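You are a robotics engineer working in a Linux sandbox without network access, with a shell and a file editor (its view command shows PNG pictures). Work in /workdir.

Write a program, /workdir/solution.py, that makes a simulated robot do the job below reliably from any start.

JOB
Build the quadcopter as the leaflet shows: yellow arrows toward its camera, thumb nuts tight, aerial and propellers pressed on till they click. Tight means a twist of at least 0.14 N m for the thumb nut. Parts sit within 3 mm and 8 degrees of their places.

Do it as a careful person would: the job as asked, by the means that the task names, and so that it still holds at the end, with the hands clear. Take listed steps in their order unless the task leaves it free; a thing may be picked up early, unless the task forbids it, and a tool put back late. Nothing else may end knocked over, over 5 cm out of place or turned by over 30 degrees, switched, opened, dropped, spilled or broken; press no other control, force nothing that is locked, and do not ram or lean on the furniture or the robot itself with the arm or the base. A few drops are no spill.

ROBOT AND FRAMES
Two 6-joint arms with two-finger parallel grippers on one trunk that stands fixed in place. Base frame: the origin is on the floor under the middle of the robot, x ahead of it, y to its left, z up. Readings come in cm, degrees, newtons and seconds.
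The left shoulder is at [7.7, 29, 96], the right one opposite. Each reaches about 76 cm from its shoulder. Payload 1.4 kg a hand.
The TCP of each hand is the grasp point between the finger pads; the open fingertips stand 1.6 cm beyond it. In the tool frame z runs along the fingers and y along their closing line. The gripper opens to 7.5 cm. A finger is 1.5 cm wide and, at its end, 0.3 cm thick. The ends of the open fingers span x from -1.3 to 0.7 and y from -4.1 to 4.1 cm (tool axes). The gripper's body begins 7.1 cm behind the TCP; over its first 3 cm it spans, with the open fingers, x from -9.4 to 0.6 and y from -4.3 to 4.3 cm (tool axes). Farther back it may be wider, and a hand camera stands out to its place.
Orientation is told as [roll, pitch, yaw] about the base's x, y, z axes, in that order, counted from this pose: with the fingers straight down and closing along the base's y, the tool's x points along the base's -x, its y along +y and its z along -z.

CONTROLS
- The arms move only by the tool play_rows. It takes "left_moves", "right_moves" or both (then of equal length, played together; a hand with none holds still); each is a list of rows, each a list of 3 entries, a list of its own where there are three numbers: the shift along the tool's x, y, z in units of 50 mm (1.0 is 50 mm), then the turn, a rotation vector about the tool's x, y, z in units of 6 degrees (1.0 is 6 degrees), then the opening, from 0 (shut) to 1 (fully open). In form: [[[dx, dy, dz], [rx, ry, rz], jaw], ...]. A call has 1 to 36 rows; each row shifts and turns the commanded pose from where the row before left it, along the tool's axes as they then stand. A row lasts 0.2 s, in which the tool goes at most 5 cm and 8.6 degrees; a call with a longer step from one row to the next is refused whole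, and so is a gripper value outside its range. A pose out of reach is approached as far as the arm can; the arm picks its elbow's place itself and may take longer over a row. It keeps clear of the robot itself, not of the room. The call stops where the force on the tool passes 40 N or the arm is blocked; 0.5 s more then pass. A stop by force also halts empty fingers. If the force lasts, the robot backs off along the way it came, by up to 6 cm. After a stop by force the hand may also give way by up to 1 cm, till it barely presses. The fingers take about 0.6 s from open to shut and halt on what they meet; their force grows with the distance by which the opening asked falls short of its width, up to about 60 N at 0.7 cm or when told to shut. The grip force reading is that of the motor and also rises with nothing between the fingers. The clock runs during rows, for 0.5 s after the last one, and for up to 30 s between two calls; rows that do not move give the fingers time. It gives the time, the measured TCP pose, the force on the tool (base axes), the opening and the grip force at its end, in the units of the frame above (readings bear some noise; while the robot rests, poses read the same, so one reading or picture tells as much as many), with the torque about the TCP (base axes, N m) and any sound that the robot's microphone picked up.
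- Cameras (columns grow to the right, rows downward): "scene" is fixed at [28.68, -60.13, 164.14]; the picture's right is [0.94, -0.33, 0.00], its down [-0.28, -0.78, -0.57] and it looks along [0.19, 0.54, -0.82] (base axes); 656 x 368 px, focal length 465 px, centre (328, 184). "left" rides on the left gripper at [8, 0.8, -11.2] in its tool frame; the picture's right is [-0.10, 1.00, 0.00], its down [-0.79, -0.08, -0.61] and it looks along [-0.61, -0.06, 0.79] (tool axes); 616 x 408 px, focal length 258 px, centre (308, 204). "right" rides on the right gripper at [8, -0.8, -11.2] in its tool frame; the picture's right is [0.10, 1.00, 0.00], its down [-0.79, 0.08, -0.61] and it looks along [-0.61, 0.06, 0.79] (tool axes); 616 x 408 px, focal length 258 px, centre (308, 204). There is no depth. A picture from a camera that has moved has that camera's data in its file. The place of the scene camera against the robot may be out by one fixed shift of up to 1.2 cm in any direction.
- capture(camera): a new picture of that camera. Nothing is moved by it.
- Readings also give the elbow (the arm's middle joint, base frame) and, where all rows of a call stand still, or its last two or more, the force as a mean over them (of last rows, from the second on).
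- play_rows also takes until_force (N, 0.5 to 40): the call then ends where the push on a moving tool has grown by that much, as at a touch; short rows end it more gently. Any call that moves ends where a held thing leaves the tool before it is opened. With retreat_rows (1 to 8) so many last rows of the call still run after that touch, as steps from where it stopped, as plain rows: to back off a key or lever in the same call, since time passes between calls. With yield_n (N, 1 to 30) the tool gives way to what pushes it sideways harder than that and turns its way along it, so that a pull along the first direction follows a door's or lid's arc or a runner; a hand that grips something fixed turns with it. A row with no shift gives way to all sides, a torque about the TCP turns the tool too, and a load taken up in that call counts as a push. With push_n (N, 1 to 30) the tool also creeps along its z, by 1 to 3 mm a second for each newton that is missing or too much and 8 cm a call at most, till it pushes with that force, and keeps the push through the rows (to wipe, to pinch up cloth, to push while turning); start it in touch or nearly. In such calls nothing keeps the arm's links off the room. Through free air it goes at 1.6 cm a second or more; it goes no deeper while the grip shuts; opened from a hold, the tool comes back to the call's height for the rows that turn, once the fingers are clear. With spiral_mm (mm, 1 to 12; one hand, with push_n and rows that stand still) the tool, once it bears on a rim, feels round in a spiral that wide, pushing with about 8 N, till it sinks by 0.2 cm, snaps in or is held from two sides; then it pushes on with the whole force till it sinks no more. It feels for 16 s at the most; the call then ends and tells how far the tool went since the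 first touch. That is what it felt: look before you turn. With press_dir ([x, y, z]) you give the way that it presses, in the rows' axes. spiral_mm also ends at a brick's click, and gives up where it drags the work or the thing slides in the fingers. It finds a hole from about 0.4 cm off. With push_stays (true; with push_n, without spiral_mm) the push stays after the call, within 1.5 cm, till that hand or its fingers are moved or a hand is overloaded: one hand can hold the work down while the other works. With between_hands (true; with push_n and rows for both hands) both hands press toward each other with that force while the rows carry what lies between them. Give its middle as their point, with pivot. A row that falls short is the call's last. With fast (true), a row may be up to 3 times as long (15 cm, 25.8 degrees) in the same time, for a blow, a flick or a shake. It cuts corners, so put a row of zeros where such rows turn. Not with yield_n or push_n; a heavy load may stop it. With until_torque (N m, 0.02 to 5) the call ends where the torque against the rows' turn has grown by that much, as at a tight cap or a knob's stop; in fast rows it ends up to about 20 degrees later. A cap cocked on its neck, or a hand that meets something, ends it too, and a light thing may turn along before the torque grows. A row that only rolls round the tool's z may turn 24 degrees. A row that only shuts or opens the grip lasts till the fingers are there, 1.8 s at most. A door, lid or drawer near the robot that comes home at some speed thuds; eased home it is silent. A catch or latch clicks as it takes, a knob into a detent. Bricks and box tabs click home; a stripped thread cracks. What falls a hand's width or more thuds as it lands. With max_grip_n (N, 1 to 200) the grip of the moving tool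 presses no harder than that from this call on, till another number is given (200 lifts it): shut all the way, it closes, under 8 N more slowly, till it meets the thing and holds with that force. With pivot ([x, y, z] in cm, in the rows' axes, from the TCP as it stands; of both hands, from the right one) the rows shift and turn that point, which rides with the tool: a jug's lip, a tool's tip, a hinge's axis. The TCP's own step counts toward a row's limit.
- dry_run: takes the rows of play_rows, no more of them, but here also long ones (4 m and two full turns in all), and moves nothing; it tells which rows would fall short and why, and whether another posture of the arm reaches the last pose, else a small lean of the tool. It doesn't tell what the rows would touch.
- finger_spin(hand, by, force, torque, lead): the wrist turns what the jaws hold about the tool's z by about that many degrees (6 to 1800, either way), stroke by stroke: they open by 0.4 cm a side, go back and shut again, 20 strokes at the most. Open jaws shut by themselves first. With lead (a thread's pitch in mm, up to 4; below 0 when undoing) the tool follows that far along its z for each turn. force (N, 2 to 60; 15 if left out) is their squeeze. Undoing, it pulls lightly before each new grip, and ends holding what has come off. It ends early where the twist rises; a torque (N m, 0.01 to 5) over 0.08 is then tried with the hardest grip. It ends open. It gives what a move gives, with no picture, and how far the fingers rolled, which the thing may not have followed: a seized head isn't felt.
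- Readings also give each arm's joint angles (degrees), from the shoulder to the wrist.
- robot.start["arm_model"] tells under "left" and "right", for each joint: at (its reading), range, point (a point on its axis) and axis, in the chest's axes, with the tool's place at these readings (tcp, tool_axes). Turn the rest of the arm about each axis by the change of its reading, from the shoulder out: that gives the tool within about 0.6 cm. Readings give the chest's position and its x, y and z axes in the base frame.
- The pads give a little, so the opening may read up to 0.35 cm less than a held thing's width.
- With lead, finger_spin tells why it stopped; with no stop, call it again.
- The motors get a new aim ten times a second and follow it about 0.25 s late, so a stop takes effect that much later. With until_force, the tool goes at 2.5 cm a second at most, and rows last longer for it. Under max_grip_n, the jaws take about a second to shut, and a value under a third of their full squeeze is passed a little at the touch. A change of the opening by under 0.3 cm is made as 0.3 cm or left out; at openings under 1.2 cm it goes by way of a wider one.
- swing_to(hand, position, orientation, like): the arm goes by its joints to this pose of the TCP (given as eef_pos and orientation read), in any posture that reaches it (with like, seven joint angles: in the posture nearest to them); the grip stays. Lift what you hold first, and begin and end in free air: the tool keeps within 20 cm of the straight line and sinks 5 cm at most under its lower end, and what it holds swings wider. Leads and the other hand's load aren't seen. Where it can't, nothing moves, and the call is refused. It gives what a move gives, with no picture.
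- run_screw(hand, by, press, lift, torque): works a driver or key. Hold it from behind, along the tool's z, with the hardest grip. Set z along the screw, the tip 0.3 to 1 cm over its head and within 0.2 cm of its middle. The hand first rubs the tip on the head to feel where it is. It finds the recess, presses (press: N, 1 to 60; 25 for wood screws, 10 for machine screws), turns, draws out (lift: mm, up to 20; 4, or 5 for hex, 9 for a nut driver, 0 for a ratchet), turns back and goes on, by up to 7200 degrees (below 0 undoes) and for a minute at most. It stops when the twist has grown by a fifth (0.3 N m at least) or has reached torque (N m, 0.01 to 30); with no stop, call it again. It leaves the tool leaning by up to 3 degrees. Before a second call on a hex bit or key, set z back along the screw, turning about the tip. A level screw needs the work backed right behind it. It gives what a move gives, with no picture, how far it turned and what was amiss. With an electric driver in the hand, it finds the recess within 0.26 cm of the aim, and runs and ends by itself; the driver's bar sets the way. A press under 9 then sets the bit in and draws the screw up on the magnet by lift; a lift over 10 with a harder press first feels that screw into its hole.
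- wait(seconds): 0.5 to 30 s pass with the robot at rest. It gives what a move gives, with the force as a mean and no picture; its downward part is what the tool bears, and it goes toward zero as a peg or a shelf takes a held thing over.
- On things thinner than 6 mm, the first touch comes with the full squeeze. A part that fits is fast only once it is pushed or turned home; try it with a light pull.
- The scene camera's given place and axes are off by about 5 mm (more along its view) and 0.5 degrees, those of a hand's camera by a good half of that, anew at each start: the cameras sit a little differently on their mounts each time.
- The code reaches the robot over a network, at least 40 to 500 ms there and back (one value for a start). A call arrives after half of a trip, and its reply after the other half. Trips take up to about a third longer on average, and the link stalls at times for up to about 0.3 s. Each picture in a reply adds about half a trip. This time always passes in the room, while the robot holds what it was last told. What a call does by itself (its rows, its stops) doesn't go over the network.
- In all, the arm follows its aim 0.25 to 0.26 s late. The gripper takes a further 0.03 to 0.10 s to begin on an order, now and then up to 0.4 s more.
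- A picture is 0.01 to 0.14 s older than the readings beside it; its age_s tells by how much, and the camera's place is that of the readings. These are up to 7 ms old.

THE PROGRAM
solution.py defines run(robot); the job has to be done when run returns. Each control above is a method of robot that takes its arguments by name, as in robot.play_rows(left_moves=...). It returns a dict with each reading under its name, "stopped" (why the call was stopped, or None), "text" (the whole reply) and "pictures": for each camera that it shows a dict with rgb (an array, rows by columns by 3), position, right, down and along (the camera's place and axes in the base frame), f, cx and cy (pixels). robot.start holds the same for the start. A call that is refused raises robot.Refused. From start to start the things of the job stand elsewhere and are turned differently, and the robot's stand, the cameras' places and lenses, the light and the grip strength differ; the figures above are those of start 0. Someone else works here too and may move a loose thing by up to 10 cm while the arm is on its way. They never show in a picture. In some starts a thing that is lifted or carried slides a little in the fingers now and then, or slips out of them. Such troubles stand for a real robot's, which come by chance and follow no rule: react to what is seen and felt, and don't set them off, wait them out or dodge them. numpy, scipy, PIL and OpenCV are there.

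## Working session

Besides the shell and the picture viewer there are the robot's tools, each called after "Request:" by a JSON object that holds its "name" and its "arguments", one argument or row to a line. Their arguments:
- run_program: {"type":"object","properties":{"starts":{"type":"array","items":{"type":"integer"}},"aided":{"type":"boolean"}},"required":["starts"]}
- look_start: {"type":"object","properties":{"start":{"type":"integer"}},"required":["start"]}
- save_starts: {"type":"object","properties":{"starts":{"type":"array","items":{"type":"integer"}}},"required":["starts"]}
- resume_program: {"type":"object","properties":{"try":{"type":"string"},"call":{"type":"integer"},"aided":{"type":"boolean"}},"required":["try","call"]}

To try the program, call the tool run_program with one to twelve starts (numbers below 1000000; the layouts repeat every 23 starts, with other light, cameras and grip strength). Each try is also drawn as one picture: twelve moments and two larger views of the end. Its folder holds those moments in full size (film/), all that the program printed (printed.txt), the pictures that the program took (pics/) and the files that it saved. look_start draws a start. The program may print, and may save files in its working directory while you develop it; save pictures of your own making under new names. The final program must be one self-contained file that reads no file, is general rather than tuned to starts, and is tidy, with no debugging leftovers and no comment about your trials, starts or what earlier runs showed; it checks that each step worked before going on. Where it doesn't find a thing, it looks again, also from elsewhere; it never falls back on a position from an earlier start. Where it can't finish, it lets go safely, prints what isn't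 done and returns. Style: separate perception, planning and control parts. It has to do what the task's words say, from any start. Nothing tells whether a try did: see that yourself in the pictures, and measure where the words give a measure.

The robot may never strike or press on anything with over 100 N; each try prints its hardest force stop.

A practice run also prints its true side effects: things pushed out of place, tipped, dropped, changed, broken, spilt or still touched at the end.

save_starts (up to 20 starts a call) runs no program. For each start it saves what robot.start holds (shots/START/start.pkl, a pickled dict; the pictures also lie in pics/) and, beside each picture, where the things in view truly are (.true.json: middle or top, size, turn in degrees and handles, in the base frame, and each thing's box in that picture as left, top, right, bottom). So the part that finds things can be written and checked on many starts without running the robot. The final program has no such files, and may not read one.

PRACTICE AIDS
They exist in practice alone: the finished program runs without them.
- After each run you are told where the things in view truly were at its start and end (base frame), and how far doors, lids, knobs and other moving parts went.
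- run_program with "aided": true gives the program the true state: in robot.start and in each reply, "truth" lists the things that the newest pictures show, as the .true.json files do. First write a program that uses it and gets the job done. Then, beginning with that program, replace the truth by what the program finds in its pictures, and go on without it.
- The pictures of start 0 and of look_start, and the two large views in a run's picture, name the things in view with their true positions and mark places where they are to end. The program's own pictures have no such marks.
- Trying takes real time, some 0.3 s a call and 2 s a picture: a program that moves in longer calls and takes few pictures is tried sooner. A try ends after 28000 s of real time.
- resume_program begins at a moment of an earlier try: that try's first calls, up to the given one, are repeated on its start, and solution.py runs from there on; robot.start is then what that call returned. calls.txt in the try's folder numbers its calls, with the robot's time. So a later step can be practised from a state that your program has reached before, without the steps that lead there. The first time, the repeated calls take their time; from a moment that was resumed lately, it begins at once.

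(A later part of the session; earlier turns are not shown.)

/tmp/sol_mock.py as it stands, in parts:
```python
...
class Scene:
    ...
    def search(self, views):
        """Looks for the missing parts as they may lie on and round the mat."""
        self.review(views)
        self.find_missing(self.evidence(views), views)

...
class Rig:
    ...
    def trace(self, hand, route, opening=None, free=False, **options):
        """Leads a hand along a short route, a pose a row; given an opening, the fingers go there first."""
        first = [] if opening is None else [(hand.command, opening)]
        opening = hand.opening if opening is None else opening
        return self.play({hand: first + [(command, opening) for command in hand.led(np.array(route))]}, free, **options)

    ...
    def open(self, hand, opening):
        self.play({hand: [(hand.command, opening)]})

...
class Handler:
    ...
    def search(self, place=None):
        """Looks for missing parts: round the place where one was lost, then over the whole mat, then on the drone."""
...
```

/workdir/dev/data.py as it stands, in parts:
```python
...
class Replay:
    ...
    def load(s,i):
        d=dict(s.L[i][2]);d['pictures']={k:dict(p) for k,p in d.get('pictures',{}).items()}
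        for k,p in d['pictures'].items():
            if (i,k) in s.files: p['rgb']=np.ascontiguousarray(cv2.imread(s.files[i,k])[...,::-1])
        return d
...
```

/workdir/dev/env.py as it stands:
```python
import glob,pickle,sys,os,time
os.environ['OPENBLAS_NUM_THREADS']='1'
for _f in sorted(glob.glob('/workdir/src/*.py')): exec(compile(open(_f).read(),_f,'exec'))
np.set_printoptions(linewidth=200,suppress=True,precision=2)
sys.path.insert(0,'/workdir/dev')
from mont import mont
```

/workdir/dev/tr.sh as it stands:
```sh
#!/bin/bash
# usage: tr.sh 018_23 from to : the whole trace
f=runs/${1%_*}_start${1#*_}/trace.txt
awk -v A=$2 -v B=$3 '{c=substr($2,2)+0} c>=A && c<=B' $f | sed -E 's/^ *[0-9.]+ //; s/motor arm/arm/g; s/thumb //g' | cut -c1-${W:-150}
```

```bash
cd /workdir; cat /tmp/tf.py; cat dev/data.py; cat dev/rec.py; cat dev/j.py dev/v.py
```

```text
import re,glob,sys
for f in sorted(glob.glob(f'runs/{sys.argv[1]}_start*/trace.txt')):
    n=f.split('start')[1].split('/')[0]
    if n in sys.argv[2:]: continue
    L=[l.rstrip() for l in open(f)];i0=0;ok=0
    for i,l in enumerate(L):
        if ' MOVE ' in l and 'NO MOVE' not in l: i0=i
        if 'taken False' in l:
            seg=L[i0:i+1];m=re.search(r'#(\d+) MOVE (.*?) (left|right) (\(.*?\) L-?\d+ b-?\d+)',seg[0])
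            if 'deck' in m.group(2) and n=='34': continue
            sc=[re.search(r'refit .*? ([\d.]+) \[',x).group(1) for x in seg if ' refit ' in x][:1]
            g=sum(' glide ' in x for x in seg);w=re.search(r'w ([\d./]+)',l).group(1)
            why='travel' if any('!! travel' in x for x in seg[:3]) and not sc else 'lost' if g==0 and any('LOST' in x for x in seg) else 'unlike' if g==0 else 'second' if g==2 else 'miss/grip'
            last=[re.search(r'miss (\[.*?\])',x).group(1) for x in seg if ' glide ' in x][-2:-1] if why=='miss/grip' else [re.search(r'(\[.*?\])',x).group(1) for x in seg if ' refit ' in x][:1] if why=='unlike' else ''
            print(n,m.group(1),m.group(2).split()[-1][:6],m.group(3)[0],m.group(4),why,*sc,w if why=='miss/grip' else '',*last)
def mkstance(chain,d,pic=None):
    k=chain.side
    return Stance(chain,lens_pose(pic)@inverse(chain.mount) if pic is not None else read_pose(d,k),read_joints(d,k),d[k+'_width'])
def mkview(ch,side,pic,d,other=None):
    st={k:mkstance(ch[k],d if k==side or other is None else other,pic if k==side else None) for k in SIDES if k==side or other is not None or k+'_eef_pos' in d}
    v=View(pic,side,st);set_mat(v);return v
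def set_mat(v):
    g=np.stack(np.meshgrid(np.arange(38,70,1.),np.arange(-35,38,1.),[75.]),-1).reshape(-1,3)
    uv,z=v.project(g);ok=v.covers(uv)&(z>1);uv=uv[ok].astype(int);uv=uv[v.clear_of_hand()[uv[:,1],uv[:,0]]>0]
    if len(uv)>50: v.mat_colour=np.median(v.rgb[uv[:,1],uv[:,0]],0).astype(np.float32)
def load_views(s,extra=True):
    st,out=pickle.load(open(f'/workdir/runs/005_start{s}/cal.pkl','rb'))
    ch={k:Chain(st,k) for k in SIDES};cal=pickle.load(open(f'/workdir/runs/005_start{s}/calib.pkl','rb'))
    for k in SIDES: ch[k].calibration=np.r_[cal[k],np.zeros(6)]
    V=[mkview(ch,o['side'],o['pic'],o['d']) for o in out]
    if s==0 and extra:
        last=None
        for d in pickle.load(open('/workdir/runs/004_start0/log.pkl','rb'))[2:]:
            if 'clock' in d: last=d
            else:
                for k,p in d['pictures'].items(): V.append(mkview(ch,k,p,last))
        for o in pickle.load(open('/workdir/runs/006_start0/x.pkl','rb'))[1]: V.append(mkview(ch,o['side'],o['pic'],o['d']))
    return st,ch,V
def section(view,o,a,b,ra,rb,k=50,gamma=0.7):
    """warp picture on the plane o+s*a+t*b"""
    s=np.arange(ra[0],ra[1],1/k);t=np.arange(rb[1],rb[0],-1/k)
    P=np.asarray(o)+s[None,:,None]*a+t[:,None,None]*b;uv,_=view.project(P)
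    im=cv2.remap(view.rgb[...,::-1].copy(),uv[...,0].astype(np.float32),uv[...,1].astype(np.float32),cv2.INTER_CUBIC)
    im=(255*(im/255.)**gamma).astype(np.uint8)
    for x in range(math.ceil(ra[0]),math.ceil(ra[1])):
        for y in range(math.ceil(rb[0]),math.ceil(rb[1])):
            cv2.drawMarker(im,(int((x-ra[0])*k),int((rb[1]-y)*k)),(255,0,255) if x and y else (0,255,0),cv2.MARKER_CROSS,5)
    return im
def best_views(V,p,d,n=1,w=1.0):
    sc=[]
    for i,v in enumerate(V):
        uv,z=v.project(np.asarray(p,float));r=v.eye-p
        ok=v.covers(uv,35) and z>0 and (uv[1]<125 or abs(uv[0]-308)>200 or (abs(uv[0]-308)>130 and uv[1]<170))
        sc.append(-1e9 if not ok else -np.log(z)-w*2*angle_between(r,d))
    return [V[i] for i in np.argsort(sc)[::-1][:n]]
def overlay(view,bodies,show,size=460,gamma=0.75,pad=1.05,draw=True,box=None):
    """zoomed crop round show[0] with the outlines of show"""
    stage=Stage(view,bodies);show=[b for b in show] or stage.fingers
    uv,_=view.project(apply(show[0].seen_at(view),show[0].shape.corners))
    c=(uv.min(0)+uv.max(0))/2;h=min(np.ptp(uv,axis=0).max()/2*pad+3,300)
    if box is not None: c,h=np.array(box[:2],float),box[2]
    k=size/2/h;M=np.array([[k,0,size/2-k*c[0]],[0,k,size/2-k*c[1]]])
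    im=cv2.warpAffine(view.rgb[...,::-1].copy(),M,(size,size),flags=cv2.INTER_CUBIC);im=(255*(im/255.)**gamma).astype(np.uint8)
    for b in show if draw else []:
        o=Outline(stage,b,2)
        if not len(o.rows): continue
        _,g,t=o.misses(0.8)
        for p,n,tt in zip(o.pixels@M[:,:2].T+M[:,2],o.across,t):
            d=np.array([-n[1],n[0]])*min(k*.5,3);cv2.line(im,tuple(((p-d)*16).astype(int)),tuple(((p+d)*16).astype(int)),(0,255,0) if tt>.4 else (255,0,255),1,cv2.LINE_AA,4)
    return im
class Replay:
    """returns the logged replies in order"""
    class Refused(Exception): pass
    def __init__(s,folder):
        s.folder=folder;s.L=pickle.load(open(f'{folder}/log.pkl','rb'));s.i=0;s.files={}
        for k in SIDES:
            fs=sorted(glob.glob(f'{folder}/pics/*_{k}.png'),key=lambda f:int(os.path.basename(f).split('_')[0]))
            calls=[i for i,(n,kw,d) in enumerate(s.L) if k in d.get('pictures',{})]
            s.files.update({(i,k):f for i,f in zip(calls[::-1],fs[::-1])})
        s.start=s.load(0)
    def load(s,i):
        d=dict(s.L[i][2]);d['pictures']={k:dict(p) for k,p in d.get('pictures',{}).items()}
        for k,p in d['pictures'].items():
            if (i,k) in s.files: p['rgb']=np.ascontiguousarray(cv2.imread(s.files[i,k])[...,::-1])
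        return d
    def __getattr__(s,name):
        if name.startswith('_'): raise AttributeError(name)
        def call(**kw):
            s.i+=1
            assert s.L[s.i][0]==name,(s.i,name,s.L[s.i][0])
            return s.load(s.i)
        return call
def survey_views(folder):
    r=Replay(folder);rig=Rig(r);V=[]
    for k in range(12):
        d=r.play_rows()
        for h in rig.hands: h.take(d)
        V+=rig.look(*rig.hands)
    return r,{h.side:h.chain for h in rig.hands},V
TRUTH_NAME={'motor arm':('orange motor arm','blue motor arm'),'satellite aerial':('aerial',),'propeller':('green propeller','white propeller')}
def truth_of(r):
    T={}
    for n,k,d in r.L:
        for t in d.get('truth',[]): T[(t['name'],*np.round(np.array(t['centre'])/1.5))]=t
    return list(T.values())
def report(scene,r):
    T=truth_of(r);out=[];G=shift(54.5+5*(scene.mat.pose[0,3]>57.5),5*round((scene.mat.pose[1,3]-2)/5)+2,75)@inverse(scene.mat.pose)
    for k in LOOSE_KINDS:
        B=[b for b in scene.loose if b.kind is k];line=f'{k.name[:4]}'
        c=[t for t in T if k.name in TRUTH_NAME.get(t['name'],(t['name'],))]
        D=[min([norm(np.array(t['centre'])-apply(G,b.middle)) for t in c],default=9) for b in B]
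        if B: line+=' %d/%d'%(100*min(scene.scores[b][0] for b in B),100*(scene.scores[B[0]][1]+[0])[0])
        line+=''.join(' E%.1f'%d for d in D if d>.3 and (d<2 or 'prop' not in k.name))
        out.append(line+(' MISSING' if len(B)<k.count else ''))
    return [' | '.join(out)]
def draw_bodies(view,bodies,show,scale=1):
    im=cv2.resize(view.rgb[...,::-1].copy(),None,fx=scale,fy=scale,interpolation=cv2.INTER_CUBIC);st=Stage(view,bodies)
    for b in show:
        o=Outline(st,b,2)
        if not len(o.rows): continue
        for p,t in zip(o.pixels,o.misses(.8)[2]): cv2.circle(im,tuple((((p+.5)*scale-.5)*16).astype(int)),10,(0,255,0) if t>.4 else (255,0,255),-1,cv2.LINE_AA,4)
    return im
KINDS={k.name:k for k in LOOSE_KINDS+[BASE]}
def load_scene(s):
    ch,V,sc=pickle.load(open(f'/tmp/sv{s}.pkl','rb'))
    sc.carried=[];sc.mat_colours={}
    if hasattr(sc,'base') and not getattr(sc,'built',None): sc.built=[sc.base]
    sc.mat.shape=MAT_SHAPE
    for b,(sh,_) in zip(sc.holders,HOLDERS): b.shape=sh
    for b in sc.bodies:
        b.failures=0
        if b.kind: b.kind=KINDS[b.kind.name];b.shape=b.kind.shape
    return ch,V,sc


import pickle, time, traceback
class Recorder:
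    def __init__(self, robot):
        self._r, self.start, self.Refused, self.log = robot, robot.start, robot.Refused, [("start", {}, self._light(robot.start))]
    def _light(self, d):
        d = dict(d)
        d["pictures"] = {k: {a: b for a, b in p.items() if a != "rgb"} for k, p in d.get("pictures", {}).items()}
        return d
    def __getattr__(self, name):
        def call(**kw):
            try:
                d = getattr(self._r, name)(**kw)
            except self.Refused as e:
                self.log.append((name, kw, {"refused": str(e)}))
                raise
            self.log.append((name, kw, self._light(d)))
            return d
        return call
    def dump(self):
        pickle.dump(self.log, open("log.pkl", "wb"))
# j.py run side call... : readings
import pickle,sys,numpy as np
np.set_printoptions(linewidth=200,suppress=True,precision=1)
a=sys.argv[1];L=pickle.load(open(f'/workdir/runs/{a.split("_")[0]}_start{a.split("_")[1]}/log.pkl','rb'));k=sys.argv[2]
for c in sys.argv[3:]:
  for c in (range(int(c.split('-')[0]),int(c.split('-')[1])+1) if '-' in c else [int(c)]):
    n,kw,d=L[c]
    if k+'_eef_pos' not in d or n=='capture': continue
    rows=kw.get(k+'_moves',[]);s=np.sum([np.r_[np.array(r[0])*50,np.array(r[1])*6] for r in rows],0) if rows else ''
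    print(c,len(rows),s,'|',np.array(d[k+'_eef_pos']),np.delete(d[k+'_joint angles'],2),'w',d[k+'_width'],'F',np.array(d[k+'_ft_force']),(d['stopped'] or '')[:30])
# v.py run call... : raw pictures side by side
exec(open('/workdir/dev/env.py').read());exec(open('/workdir/dev/data.py').read())
a=sys.argv[1];r=Replay(f'/workdir/runs/{a.split("_")[0]}_start{a.split("_")[1]}');ims=[]
for c in sys.argv[2:]:
    c=int(c)
    while not r.L[c][2].get('pictures'): c+=1
    im=next(iter(r.load(c)['pictures'].values()))['rgb'][...,::-1];im=(255*(im/255.)**0.75).astype(np.uint8).copy()
    cv2.putText(im,str(c),(3,14),0,.5,(0,255,255),1);ims.append(im)
mont(ims,2 if len(ims)<5 else 3)
```

```bash
cd /workdir; cat > /tmp/tg.py <<'E'
# every shut of a take: asked width, read width, miss
import re,glob,sys,pickle,numpy as np
for f in sorted(glob.glob(f'runs/{sys.argv[1]}_start*/trace.txt')):
    n=f.split('start')[1].split('/')[0];G=pickle.load(open(f.replace('trace.txt','log.pkl'),'rb'))
    L=[l.rstrip() for l in open(f)];i0=0
    for i,l in enumerate(L):
        if ' MOVE ' in l and 'NO MOVE' not in l: i0=i
        if 'taken False' in l:
            m=re.search(r'#(\d+) MOVE (.*?) (left|right) (\(.*?\) L-?\d+ b-?\d+)',L[i0]);c0=int(m.group(1));c1=int(re.search(r'#(\d+)',l).group(1))
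            sh=[(c,G[c][2].get(m.group(3)+'_width')) for c in range(c0,c1+1) if 'max_grip_n' in G[c][1]]
            if sh: print(n,c0,m.group(2)[-14:],m.group(4),'want',l.split('/')[-1],'shut',sh)
E
python3 /tmp/tg.py 022
```

```text
59 108 blue motor arm (55.5,29.2,77.4) L21 b-52 want 1.56 shut [(116, 2.08)]
59 119 blue motor arm (55.7,29.0,77.2) L21 b-52 want 1.56 shut [(128, 2.2)]
59 1090 ange motor arm (54.0,-22.0,77.0) L-1 b-94 want 1.56 shut [(1099, 1.95)]
60 212 ange motor arm (61.5,28.9,77.2) L26 b-5 want 1.56 shut [(219, 2.19)]
60 222 ange motor arm (61.6,28.9,77.3) L26 b-5 want 1.56 shut [(228, 2.23)]
60 446 ontroller deck (68.0,-33.1,77.9) L50 b-52 want 5.00 shut [(452, 5.7)]
60 455 ontroller deck (67.7,-33.4,78.2) L50 b-52 want 5.00 shut [(462, 5.68)]
60 473 ontroller deck (66.6,-33.1,79.4) L55 b-52 want 1.52 shut [(479, 0.0)]
61 736 aerial (40.3,-10.2,79.0) L66 b-38 want 0.60 shut [(744, 1.11)]
61 1028 reen propeller (52.0,-6.8,77.3) L-25 b-60 want 1.57 shut [(1039, 0.0)]
62 367 ontroller deck (73.7,-21.5,77.0) L53 b26 want 3.00 shut [(374, 0.0)]
64 215 power board (47.8,25.4,77.3) L30 b-104 want 3.22 shut [(222, 4.52)]
64 798 reen propeller (45.1,27.8,77.2) L-34 b75 want 1.57 shut [(807, 2.26)]
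64 956 hite propeller (66.4,-43.9,77.5) L53 b-65 want 1.57 shut [(964, 0.0)]
64 967 hite propeller (65.5,-44.7,77.8) L47 b-62 want 1.57 shut [(975, 0.0)]
65 136 power board (63.4,-2.1,77.7) L43 b-34 want 3.22 shut [(142, 0.0)]
65 145 power board (64.2,-1.0,77.4) L45 b-29 want 3.22 shut [(151, 0.0)]
68 880 hite propeller (36.1,-32.3,76.8) L54 b-2 want 1.57 shut [(888, 0.0)]
69 810 reen propeller (46.2,-18.9,77.0) L43 b96 want 1.57 shut [(818, 0.04)]
70 474 ontroller deck (72.1,-36.7,78.7) L47 b-19 want 1.52 shut [(480, 0.0)]
70 485 ontroller deck (74.0,-38.9,78.7) L52 b3 want 1.52 shut [(492, 0.0)]
70 515 ontroller deck (75.3,-38.5,78.3) L56 b-9 want 1.52 shut [(524, 0.0)]
```

```bash
cd /workdir; W=150 dev/tr.sh 022_60 212 240 | grep -v glide; python3 dev/show.py 022_60 214 216 224 226 && cp /tmp/m.png /tmp/a.png; python3 dev/show.py 022_59 110 112 121 123; sed -n 1,272p src/20_parts.py | head -c 14000
```

```text
#212 measure [0.33] [ 0.4 -0.8 -0.2 0.4 -0.2 -0. ] fix [-0.4 -0.3 -0.1 -0.1 0. -0.1] [-0.5 -0.2 -0.1 0. -0.1 -0. ]
#212 IN PLACE front right orange arm [-0. -0.1 -0.3 0.4 0.1 0.1] 0.33
#212 FITTED front right orange arm False
#212 MOVE orange arm left (61.5,28.9,77.2) L26 b-5 -> (39.2,-4.4,77.0) L27 b-70 spot cost 7.1
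#213 travel left True [-0.4 1.8 2.9 -0.3 -0.4 -0.3] other (43.9,-39.9,96.2) L15 b-0
#214 refit orange arm 0.33 [-0.1 -0.9 -0.5 0.2 -0.1 -0.1]
#222 refit orange arm 0.35 [ 1. 1. 0.2 -0. -0.1 -0. ]
#222 taken False w 3.29/1.56 
#222 MOVE orange arm left (61.6,28.9,77.3) L26 b-5 -> (44.3,-10.3,77.0) L27 b-57 spot cost 8.7
#223 travel left True [ 2.9 -1.2 6. 0.1 -0.7 -0.2] other (43.9,-39.9,96.2) L15 b-0
#224 refit orange arm 0.35 [-0.4 0.8 -1. -0.2 0. 0.2]
#230 LOST orange arm [64.39 28.69 77.1 ]
#230 SEARCH [64.39 28.69 77.1 ]
#231 travel left True [-1.1 -2.2 -3.6 -0.1 0.6 -0.3] other (30.1,-47.8,100.0) L15 b-0
#234 travel left True [ 1.1 -0.5 2. 0.3 -0.1 -0.1] other (30.1,-47.9,99.9) L15 b-0
#237 travel left True [-0.8 0.7 -3.8 0. 0.4 -0.1] other (30.0,-47.8,99.9) L15 b0
#239 SEARCHED [64.39 28.69 76. ] gone [] found [('orange arm', array([64.14, 28.74, 77.28]), np.float64(0.99), 0.24)] missing []
#239 taken False w 7.50/1.56 
#239 MOVE orange arm left (63.5,28.8,77.5) L30 b-5 -> (42.5,-8.1,77.2) L32 b-46 spot cost 8.4
#240 travel left True [ 2.3 1.5 4.9 -0.1 -0.4 0.1] other (30.0,-47.8,99.9) L15 b0


# =========================================================================================== parts

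# Each material's colour relative to the mat's: hue and its spread, range of saturation, range of lightness.
COLOURS = {"mat": (0, 0, (0, 0), (0.55, 1.25)), "white": (27, 10, (0.09, 0.16), (0.55, 1.8)),
           "dark": (5, 20, (0.04, 0.11), (0, 0.7)), "red": (0, 5, (0.6, 2), (0.08, 0.85)),
           "orange": (20, 5, (0.7, 1.6), (0.2, 1.25)), "yellow": (52, 9, (0.4, 1.2), (0.2, 1.5)),
           "green": (143, 12, (0.25, 0.9), (0.08, 0.8)), "blue": (223, 8, (0.4, 1.2), (0.12, 1.1)),
           "wood": (33, 4, (0.28, 0.48), (0.6, 1.4))}
MATERIALS = [*COLOURS, "mixed"]
MAT, WHITE, DARK, YELLOW, WOOD, MIXED = map(MATERIALS.index, ("mat", "white", "dark", "yellow", "wood", "mixed"))
MAT_TOP, TABLE_TOP = 75.0, 74.4
CORNERS = [(1, 1), (1, -1), (-1, -1), (-1, 1)]

PLATE_TOP, POST_PITCH, POST_TOP = 1.6, 3.0, 4.6
ARM_THICK, BOARD_THICK, SPACER_TALL, NUT_TALL = 1.0, 0.3, 2.2, 1.2
THREAD_PITCH, THREAD_RUN = 0.08, 0.45
MOTOR_OUT, BELL_TOP, SHAFT_SEAT, SHAFT_TOP = 8.82, 2.38, 2.88, 3.7
SOCKET_BACK, SOCKET_SEAT, SOCKET_TOP = 1.2, 1.9, 2.9
BLADE_PITCH = {"green propeller": -0.31, "white propeller": 0.31}


def hole(height, at=(0, 0), material="dark"):
    """The mouth of a bore, as a spot on the face that it opens in."""
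    return rod(0.3, (height - 0.01, height + 0.01), material, at=at, sides=10)


def board_solids(material):
    outline = [(a * x, b * y) for a, b in CORNERS for x, y in ((4.11, 3.82), (3.82, 4.11))]
    holes = [hole(BOARD_THICK, (a * POST_PITCH, b * POST_PITCH), "mixed") for a, b in CORNERS]
    return [prism(outline, (0, BOARD_THICK), material)] + holes


def arrow(tail, tip, half_width, height):
    return prism([(tail, -half_width), (tail, half_width), (tip, 0)], (height - 0.01, height + 0.01), "yellow")


def mat_solids():
    """The mat on its wooden board. Origin: the middle of its top."""
    return [box((-19, 19), (-44, 44), (-0.6, -0.05), "wood"), box((-18.47, 18.47), (-43.48, 43.48), (-0.05, 0), "mat")]


def tray_holders():
    """The holders that are fixed on the mat, as shapes and their places on it."""
    pin = Shape([rod(0.72, (0, 0.5), "white", sides=12), rod(0.2, (0.5, 1.4), "mixed", sides=6)])
    rest = Shape([box((-1.5, 1.5), (-0.6, 0.6), (0, PLATE_TOP), "white")])
    rail = Shape([box((-3.5, 3.5), (-0.4, 0.4), (0, 0.8), "white")])
    cup = Shape([rod(1.3, (0, 1.5), "white", sides=16), hole(1.5)])
    holders = [(cup, shift(10, 21.5))]
    for k in range(4):
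        holders += [(rest, shift(7.5 - 7 * k, 40)), (pin, shift(2 - 5.5 * k, 21.5))]
        holders += [(pin, shift(1.5 - 5.5 * k, y)) for y in (-23.5, -36)]
    return holders + [(rail, shift(11.5, y + side)) for y in (-23.5, -36) for side in (-1.8, 1.8)]


def base_solids():
    """Origin: the middle of the plate's top; x points to the camera."""
    solids = [box((-4.1, 4.1), (-4.1, 4.1), (-0.2, 0), "dark"), box((-3.9, 4.5), (-2.27, 2.27), (-1.6, -0.2), "mixed"),
              box((4.48, 6.31), (-0.95, 0.95), (0.15, 1.97), "yellow"),
              rod(0.6, (6.31, 7.16), "dark", sides=12).placed(shift(z=1.15) @ turn(Y, np.pi / 2))]
    for a, b in CORNERS:
        post = (a * POST_PITCH, b * POST_PITCH)
        solids += [rod(0.24, (0, 3.2), "dark", at=post, sides=8),
                   lathe([(0.24, 3.2), (0.24, POST_TOP - 0.1), (0.17, POST_TOP)], "mixed", at=post, sides=8),
                   lathe([(0.19, 0), (0.19, 0.65), (0.1, 0.9)], "mixed", at=(a * 1.55, b * 1.55), sides=8)]
    return solids


def arm_solids(colour):
    """Origin: the lower mouth of the hole for the post; x points to the motor."""
    motor = (MOTOR_OUT, 0)
    return [box((-2.92, 1.12), (-0.81, 0.81), (0, ARM_THICK), colour), box((1.12, MOTOR_OUT), (-0.78, 0.78), (0, 0.85), colour),
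            box((2.2, 7.5), (-0.34, 0.34), (0.85, 1.1), "mixed"), box((4.43, 5.21), (-0.81, 0.81), (-0.05, 1.13), "dark"),
            rod(1.59, (0, 0.78), colour, at=motor), rod(1.36, (0.78, BELL_TOP), "mixed", at=motor),
            rod(0.25, (BELL_TOP, SHAFT_TOP), "mixed", at=motor, sides=8),
            lathe([(0.7, -1.6), (0.85, 0)], "dark", at=motor, sides=12),
            hole(ARM_THICK, material="mixed"), hole(ARM_THICK, (-2.06, 0), "mixed")]


def power_board_solids():
    """Origin: the middle of the underside; x points along the arrow."""
    capacitors = [rod(0.45, (BOARD_THICK, 1.71), "dark", "white", at=(-3.07, y), sides=12) for y in (-0.7, 0.7)]
    heat_sink = box((-1.68, 1.68), (-1.61, 1.61), (BOARD_THICK, 1.49), "mixed")
    return board_solids("green") + capacitors + [heat_sink, arrow(2.65, 3.92, 0.78, BOARD_THICK)]


def deck_solids():
    """Origin: the middle of the underside; x points along the arrow."""
    block = Solid([(a * (2.5 - inset), b * (1.5 - inset), z) for a, b in CORNERS
                   for inset, z in ((0, BOARD_THICK), (0, 1.54), (0.2, 1.74))], "dark")
    socket = rod(0.76, (1.74, SOCKET_TOP), "mixed", "white", at=(-SOCKET_BACK, 0), sides=16)
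    return board_solids("dark") + [block, socket, hole(SOCKET_TOP, (-SOCKET_BACK, 0)), arrow(0.78, 2.29, 1.07, 1.74)]


def ring_solids(radius, height, material):
    """Origin: the middle of the underside."""
    return [rod(radius, (0, height), material), hole(0), hole(height)]


def aerial_solids():
    """Origin: the tip of the pin; z points to the head."""
    return [lathe([(0.15, 0), (0.27, 0.2), (0.27, 1.08)], "mixed", sides=8), rod(0.62, (1.08, 1.8), "dark", sides=12),
            rod(0.3, (1.8, 5.29), "dark", sides=8), lathe([(1.9, 5.29), (1.9, 6.37), (1.52, 6.78)], "white")]


def propeller_solids(colour, pitch):
    """Origin: the mouth of the bore; x runs along the blades."""
    a = np.arange(14) * 2 * np.pi / 14
    rim = np.c_[3.2 * np.cos(a), 0.85 * np.sin(a), 0 * a]
    blade = Solid(np.vstack([rim, [(1.6 * u, 0, 0.11 * v) for u, v in CORNERS]]), colour)
    blade = blade.placed(shift(3.13, 0, 0.54) @ turn(X, pitch))
    hub = lathe([(0.785, 0), (0.785, 1.25), (0.65, 1.78), (0.38, 2.06)], colour, sides=12)
    return [hub, hole(0), blade, blade.placed(turn(Z, np.pi))]


# Cuts through a finger in the tool's axes, with the jaws shut: z, least x, inner y, outer y.
FINGER_SECTIONS = [(1.55, -0.55, 0, 0.22), (-0.9, -2.4, 0, 0.6), (-5.2, -6.6, 0.35, 2.33), (-6.9, -8, 0.45, 2.3)]


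def finger_solids(side):
    rings = [[(x, side * y, z) for x in (least, 0.6) for y in (inner, outer)] for z, least, inner, outer in FINGER_SECTIONS]
    return [Solid(a + b, "dark") for a, b in zip(rings, rings[1:])]


FINGERS = [Shape(finger_solids(side)) for side in (1, -1)]
PALM = Shape([box((-9.4, 0.6), (-4.3, 4.3), (-9, -7.1), "dark"), box((-8.5, 0.6), (-3.9, 3.9), (-7.1, -6), "dark"),
              rod(3, (-15, -9), "dark", at=(-4.4, 0), sides=8)])


def laid(shape, at):
    """This pose, shifted so that the shape's middle is over the origin and its lowest point at the mat's height."""
    return moved(at, [*-apply(at, shape.middle)[:2], MAT_TOP - apply(at, shape.corners)[:, 2].min()])


def settled(shape, at, weight_at):
    """The pose into which a shape tips when it is let go on the mat at this one."""
    planes, down = ConvexHull(shape.corners).equations, -at[2, :3]
    for _ in range(8):
        down = planes[np.argmax(planes[:, :3] @ down / -(planes[:, :3] @ weight_at + planes[:, 3])), :3]
    return laid(shape, tipped(at, down))


class Kind:
    """One sort of part: its shape, its telling colour, and the ways in which it may lie.

    Its symmetries are the turns that leave it as it is; round parts may also spin about their z.
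    A part that clicks home is first tried with a push of so many newtons.
    """

    def __init__(self, name, solids, colour, count, downs, weight_at=None, symmetries=(), is_round=False, rests_on_mat=1, push=0):
        self.name, self.shape, self.colour, self.count = name, Shape(solids), MATERIALS.index(colour), count
        self.weight_at = self.shape.middle if weight_at is None else np.array(weight_at, float)
        self.rests = [settled(self.shape, tipped(np.eye(4), down), self.weight_at) for down in downs]
        self.symmetries, self.is_round = np.array([np.eye(4), *symmetries]), is_round
        self.rests_on_mat, self.push = rests_on_mat, push

    def gap(self, a, b):
        """How far apart the middles of two poses are, and the least turn between them in degrees."""
        twins = a @ self.symmetries
        turns = angle_between(twins[:, :3, 2], b[:3, 2]) if self.is_round else norm(rotvec(inverse(twins) @ b), axis=1)
        return norm(apply(a, self.shape.middle) - apply(b, self.shape.middle)), np.degrees(turns.min())

    def rolled(self, at):
        """The other ways in which a long part may lie on the mat along the same line."""
        poses = [settled(self.shape, at @ turn(X, angle), self.weight_at) for angle in rad([] if self.is_round else [90, 180, 270])]
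        return [moved(other, (apply(at, self.weight_at) - apply(other, self.weight_at)) * [1, 1, 0]) for other in poses]

    def alike(self, a, b, distance, degrees):
        if norm(a[:3, 3] - b[:3, 3]) > distance + 2 * self.shape.radius:
            return False
        apart, turned = self.gap(a, b)
        return apart < distance and turned < degrees


def ring_kind(name, radius, height, colour):
    flip = turn(X, np.pi, (0, 0, height / 2))
    return Kind(name, ring_solids(radius, height, colour), colour, 4, [-Z, X], symmetries=[flip], is_round=True)


MAT_SHAPE, HOLDERS = Shape(mat_solids(), spacing=1.0), tray_holders()
BASE = Kind("base plate", base_solids(), "dark", 1, [-Z])
ORANGE_ARM, BLUE_ARM = (Kind(colour + " motor arm", arm_solids(colour), colour, 2, [-Z, Y, -Y, Z], (6.3, 0, 0.8), rests_on_mat=3)
                        for colour in ("orange", "blue"))
POWER_BOARD = Kind("power board", power_board_solids(), "green", 1, [-Z, Z], (0, 0, 0.4))
DECK = Kind("controller deck", deck_solids(), "dark", 1, [-Z, Z], (0, 0, 0.5))
SPACER = ring_kind("spacer", 0.635, SPACER_TALL, "red")
NUT = ring_kind("thumb nut", 1.05, NUT_TALL, "yellow")
AERIAL = Kind("aerial", aerial_solids(), "dark", 1, [X, Z], (0, 0, 4.8), is_round=True, push=15)
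GREEN_PROPELLER, WHITE_PROPELLER = PROPELLERS = [
    Kind(name, propeller_solids(name.split()[0], pitch), name.split()[0], 2, [-Z, Y], (0, 0, 0.7), [turn(Z, np.pi)],
         rests_on_mat=2, push=23) for name, pitch in BLADE_PITCH.items()]
LOOSE_KINDS = [POWER_BOARD, ORANGE_ARM, BLUE_ARM, DECK, GREEN_PROPELLER, NUT, SPACER, AERIAL, WHITE_PROPELLER]
for _kind in (ORANGE_ARM, BLUE_ARM):
    _kind.rests.append(shift(-ORANGE_ARM.shape.middle[0], 0, MAT_TOP + PLATE_TOP))


class Slot:
    """A part's place in the drone, in the axes of the part that bears it, and how far it slides on to get there.

    It is fast once its part has clicked home or has been turned tight. It keeps the tool's poses with which it was tried.
    """

    def __init__(self, name, kind, host, at, entry):
        self.name, self.kind, self.host, self.pose, self.entry = name, kind, host, at, entry
        self.part, self.fast, self.tightenings, self.tried = None, False, 0, []

    @property
    def left_at(self):
        """How high over its seat the part is let go."""
        return THREAD_RUN if self.kind is NUT else 0

    @property
    def done(self):
        return self.part is not None and (self.fast or not (self.kind is NUT or self.kind.push))

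    @property
    def goal(self):
        return (self.host.part.pose if self.host.part else self.host.goal) @ self.pose

    def holds(self, at):
        """Whether a part at this pose sits in the slot; a nut may still have to be turned down."""
        miss = inverse(self.goal) @ at
        if self.kind.is_round or self.kind.push:
            miss = min(miss @ self.kind.symmetries, key=lambda twin: -twin[2, 2])
            turned = angle_between(miss[:3, 2], Z)
        else:
            turned = norm(rotvec(miss))
        return norm(miss[:2, 3]) < 0.25 and -0.25 < miss[2, 3] < (self.entry if self.kind is NUT else 0.25) and turned < rad(6)


class Seat:
    """A slot with the spin that its part is given; it follows what the pictures show of the part that bears it."""

    def __init__(self, slot, spin):
        self.slot, self.spin = slot, spin

    @property
    def pose(self):
        return self.slot.goal @ self.spin

    def raised(self, height):
        return self.pose @ shift(z=height)

    def height_of(self, at):
        return at[2, 3] - self.pose[2, 3]

    def aside_of(self, at):
        return norm((at - self.pose)[:2, 3])


def leaflet_steps(base):
    """The slots of each step of the leaflet, in its order, for the base plate that the pictures show."""
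    plate = Slot(BASE.name, BASE, None, None, 0)
    plate.part = base
    corners = ["front left", "front right", "rear right", "rear left"]
    posts = [shift(a * POST_PITCH, b * POST_PITCH) @ turn(Z, math.atan2(b, a)) for a, b in CORNERS]
    levels = np.cumsum([0.1, ARM_THICK, BOARD_THICK, SPACER_TALL, BOARD_THICK])

    def on_posts(kinds, level):
        return [Slot(f"{corner} {kind.name}", kind, plate, post @ shift(z=level), POST_TOP - level)
                for corner, kind, post in zip(corners, kinds, posts)]

    def board(kind, level):
        return Slot(kind.name, kind, plate, shift(z=level), POST_TOP - level)

    arms, deck = on_posts([ORANGE_ARM] * 2 + [BLUE_ARM] * 2, levels[0]), board(DECK, levels[3])
    aerial = Slot(AERIAL.name, AERIAL, deck, shift(-SOCKET_BACK, 0, SOCKET_SEAT), SOCKET_TOP - SOCKET_SEAT)
    propellers = [Slot(f"{corner} {kind.name}", kind, arm, shift(MOTOR_OUT, 0, SHAFT_SEAT), SHAFT_TOP - SHAFT_SEAT)
                  for corner, kind, arm in zip(corners, PROPELLERS * 2, arms)]
    return [arms, [board(POWER_BOARD, levels[1])], on_posts([SPACER] * 4, levels[2]), [deck],
            on_posts([NUT] * 4, levels[4]), [aerial], propellers]
```

View /tmp/a.png

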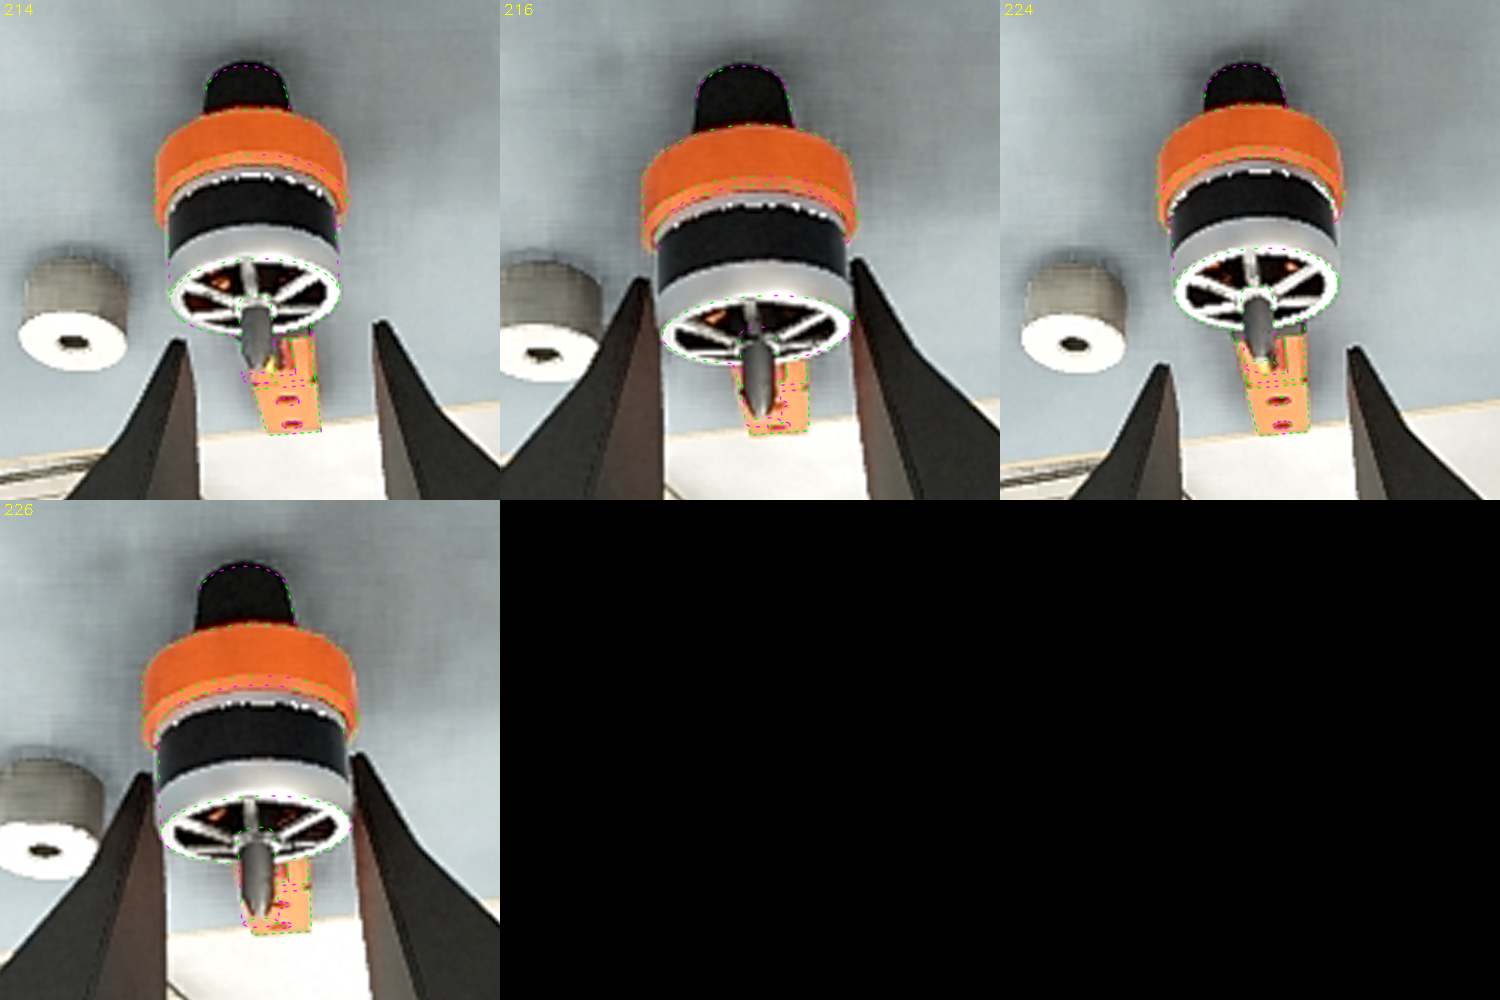

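```bash
cd /workdir; W=150 dev/tr.sh 022_60 214 222; python3 dev/j.py 022_60 left 217-221;  python3 - <<'E'
import pickle
L=pickle.load(open('/workdir/runs/022_start60/log.pkl','rb'))
print(L[219][1]); print(L[219][2]['text'][:900])
E
python3 dev/v.py 022_60 216 232 235 238
```

```text
#214 refit orange arm 0.33 [-0.1 -0.9 -0.5 0.2 -0.1 -0.1]
#215 glide [ 0.2 -2.6 -17.5 0.4 0.2 0.2] miss [-0.9 -1.9 0.5 0.2 -0.1 0.2] F [-8.3 0.9 1. ] 
#217 glide [ 6.5 1.2 -14.7 -0.3 0.2 -0.1] miss [ 1.8 -0.6 -0.1 -0.1 0. 0.2] F [-3.6 0.7 0.7] 
#218 glide [-1.8 0.6 -0.9 0.1 -0. -0.2] miss [-0.5 -0.8 -0.3 0.1 0.2 -0.4] F [-1.2 -0.2 -0.5] 
#221 glide [ 0. 0. 30. -0. 0. -0.] miss [-0.2 -0.4 0.2 -0. -0.2 0. ] F [ 0.7 -0.8 -1.4] 
#222 refit orange arm 0.35 [ 1. 1. 0.2 -0. -0.1 -0. ]
#222 taken False w 3.29/1.56 
#222 MOVE orange arm left (61.6,28.9,77.3) L26 b-5 -> (44.3,-10.3,77.0) L27 b-57 spot cost 8.7
217 5 [ 0.2  1.9 15.2  0.4 -0.   0.1] | [62.5 28.2 77.8] [ 1.8 61.3 60.2 30.8 88.8 -4.7] w 3.31 F [-3.6  0.7  0.7] 
218 2 [-3.1  0.7 -5.1 -0.1 -0.7  0.1] | [62.3 28.2 77.6] [ 1.9 61.  60.9 30.5 88.9 -5.1] w 3.31 F [-1.2 -0.2 -0.5] 
219 4 [0. 0. 0. 0. 0. 0.] | [62.3 28.3 77.7] [ 1.8 61.  60.9 30.5 88.8 -5.1] w 2.19 F [ 3.5  0.4 -0.3] 
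220 1 [0. 0. 0. 0. 0. 0.] | [62.3 28.3 77.7] [ 1.8 60.8 61.1 30.4 88.8 -5.1] w 3.29 F [ 1.2 -0.3  0.4] 
221 5 [-14.5   0.7 -28.   -0.1  -0.   -0. ] | [62.2 28.2 80.7] [ 1.8 58.  59.5 34.6 88.8 -5.1] w 3.29 F [ 0.7 -0.8 -1.4] 
{'left_moves': [[[0.0, 0.0, 0.0], [0.0, 0.0, 0.0], 0.0], [[0.0, 0.0, 0.0], [0.0, 0.0, 0.0], 0.0], [[0.0, 0.0, 0.0], [0.0, 0.0, 0.0], 0.0], [[0.0, 0.0, 0.0], [0.0, 0.0, 0.0], 0.0]], 'max_grip_n': 200}
clock: 305.8
left_eef_pos: [62.3, 28.31, 77.66]
left_orientation: [1.5, -27.6, -7.6]
left_ft_force: [3.5, 0.4, -0.3]
left_mean force: [3.46, -0.09, -0.22]
left_moment: [0.04, 0.03, 0.03]
left_width: 2.19
left_gripper_force: 56.7
left_joint angles: [1.8, 61.0, 0.0, 60.9, 30.5, 88.8, -5.1]
left_elbow: [31.1, 29.2, 108.81]
right_eef_pos: [44.09, -40.02, 95.97]
right_orientation: [-0.6, -14.8, -0.8]
right_ft_force: [-0.2, 0.3, -0.5]
right_mean force: [0.21, 0.33, 0.32]
right_moment: [-0.01, 0.0, 0.0]
right_width: 7.5
right_gripper_force: 0.1
right_joint angles: [-14.5, 22.9, 0.0, 80.7, 61.8, 87.1, -13.3]
right_elbow: [17.91, -33.1, 120.29]
left joints allow a turn about the tool's z of: [110.0, -120.0]
chest position: [-0.0, 0.01, 96.02]
chest axes: [[1.0, 0.0, 0.0], [0.0, 1.0, 0.0], [0.0, 0.0, 1.0]]
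```

View /tmp/m.png

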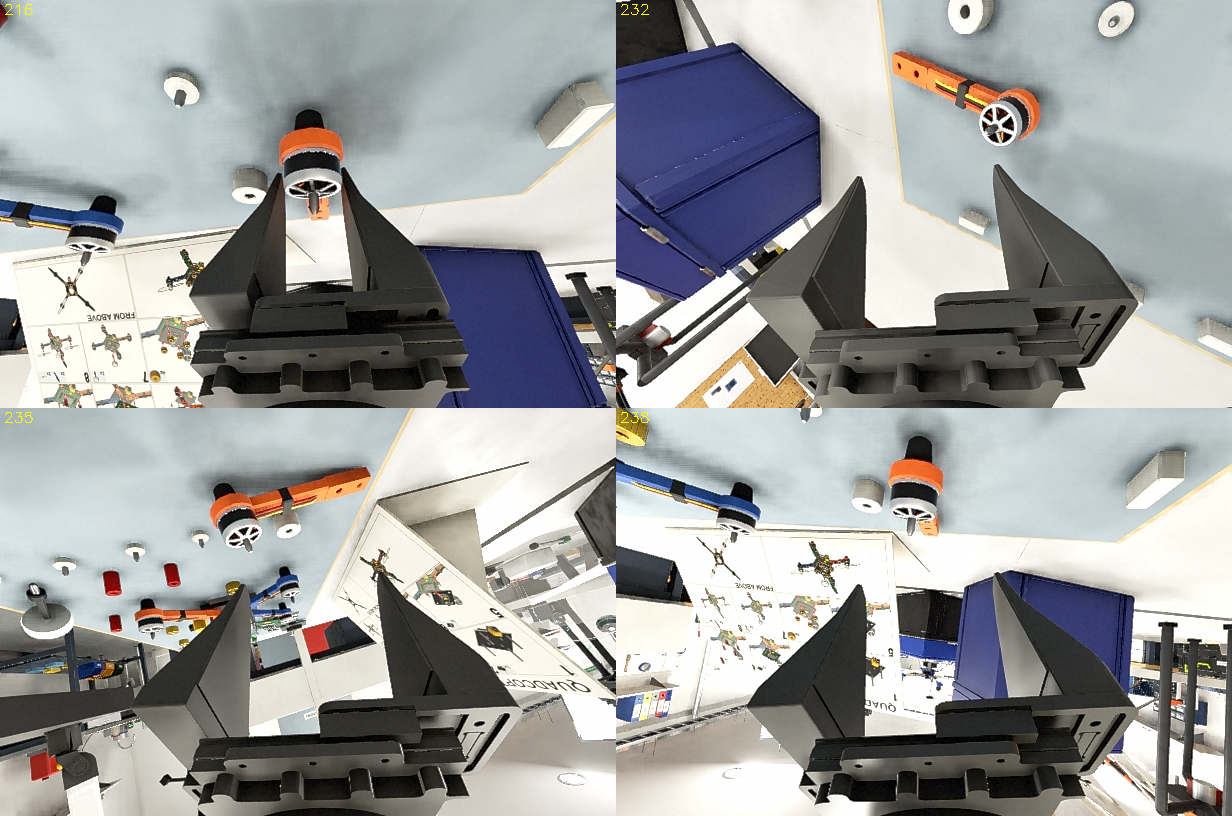

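```bash
cd /workdir; grep -h "RELOCATED" runs/022_start64/trace.txt | cut -c1-150; echo; for s in 61 66 68 69 67 60; do echo $s; grep -h "RELOCATED" runs/022_start$s/trace.txt | cut -c1-150; done; python3 dev/show.py 022_60 753 755 763 765 767 777; ls runs/022_start64/film | head -20
```

```text
61
66
68
69
67
60
00_0s.png
01_42s.png
02_136s.png
03_202s.png
04_279s.png
05_440s.png
06_614s.png
07_955s.png
08_1122s.png
09_1324s.png
10_1632s.png
11_1866s.png
```

View /tmp/m.png

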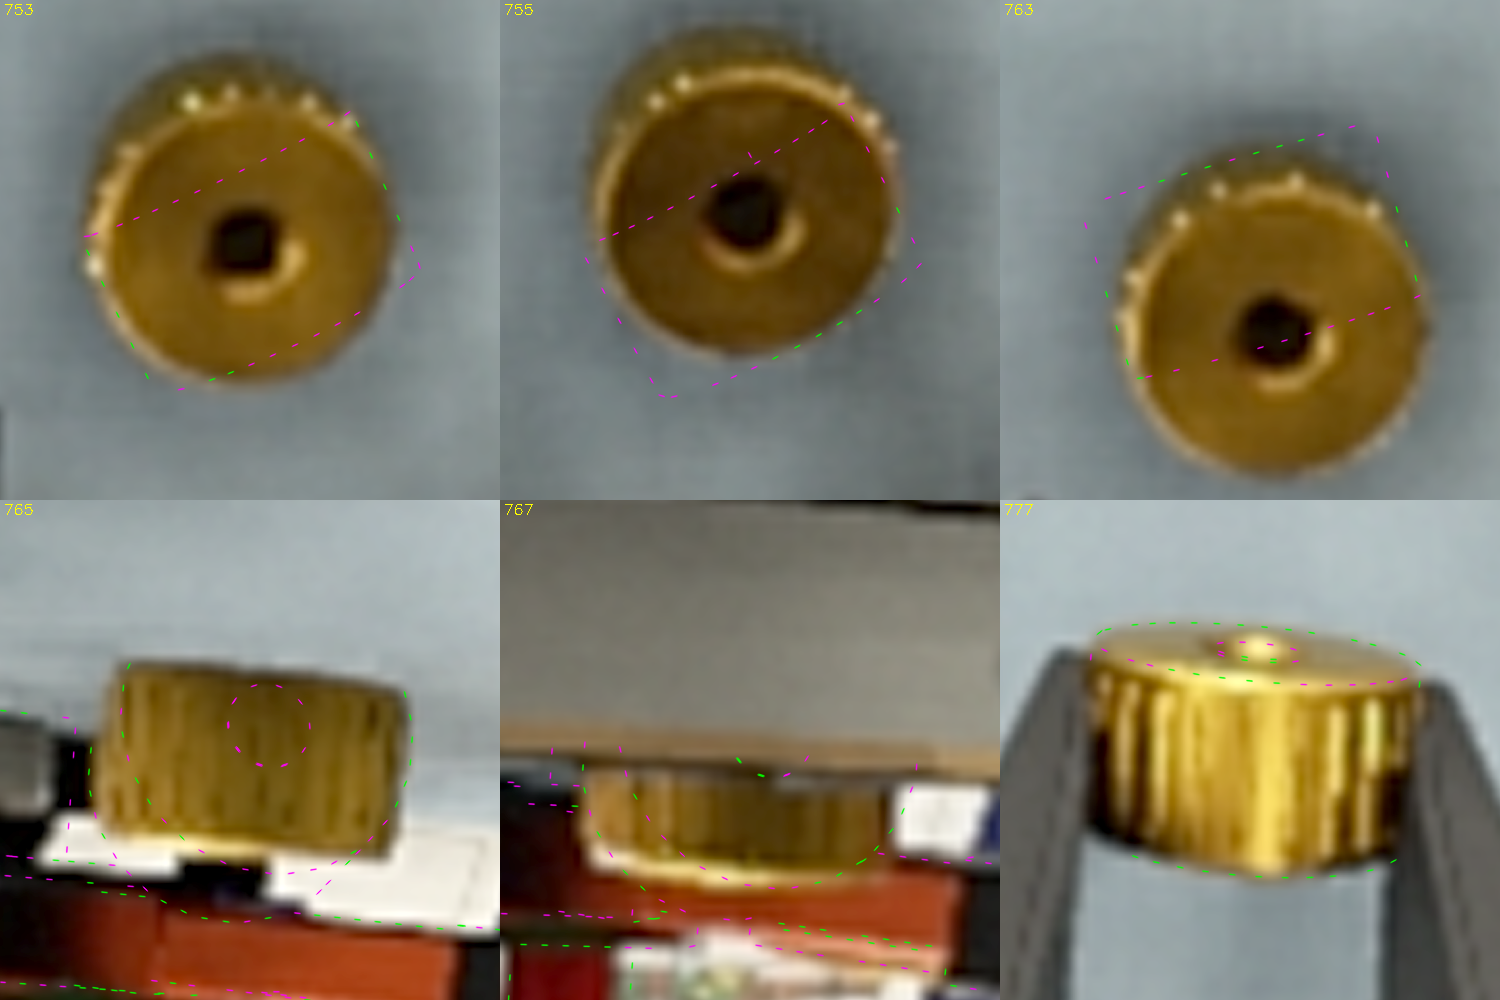

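```bash
cd /workdir; python3 - <<'E'
import cv2,numpy as np,glob
f=sorted(glob.glob('runs/022_start64/film/*.png'))
ims=[cv2.imread(f[k]) for k in (5,6,7,8,9,10,11)]
print(ims[0].shape)
h,w=ims[0].shape[:2]
cv2.imwrite('/tmp/m.png',np.hstack([cv2.resize(i,(600,int(600*h/w))) for i in ims[-2:]]))
E
ls runs/022_start64; grep -n "FITTED\|TIGHT\|stopped.*force\|REGAIN" runs/022_start64/trace.txt | cut -c1-110 | tail -22
```

```text
(400, 640, 3)
calls.txt
film
film.png
log.pkl
pics
points.pkl
printed.txt
snaps.pkl
solution.py
trace.txt
99: 227.1 #143 FITTED rear right blue motor arm False
121: 260.2 #168 FITTED front right orange motor arm False
155: 311.5 #209 FITTED front left orange motor arm False
195: 367.0 #249 FITTED power board False
226: 412.7 #285 FITTED rear left spacer False
249: 441.4 #311 FITTED rear right spacer False
280: 477.9 #346 FITTED front right spacer False
302: 506.9 #371 FITTED front left spacer False
348: 577.9 #422 FITTED controller deck False
379: 628.6 #455 FITTED rear right thumb nut False
408: 756.7 #483 TIGHT rear right thumb nut True [ 0. -0. -0.5 0. -0. -0. ]
434: 786.5 #509 FITTED rear left thumb nut False
468: 948.3 #542 TIGHT rear left thumb nut True [ 0. 0. -0.5 -0. -0. -0. ]
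495: 980.0 #569 FITTED front left thumb nut False
528:1108.9 #618 TIGHT front left thumb nut True [-0. 0. -0.6 0.2 -0. -0. ]
555:1143.2 #645 FITTED front right thumb nut False
583:1243.1 #672 TIGHT front right thumb nut True [-0.1 -0.2 -0.5 -0. -0.2 0. ]
638:1359.5 #747 FITTED aerial True
735:1503.7 #852 FITTED rear right green propeller True
780:1573.1 #904 FITTED rear left white propeller True
831:1651.4 #956 FITTED front left green propeller True
938:1861.7 #1096 FITTED front right white propeller True
```

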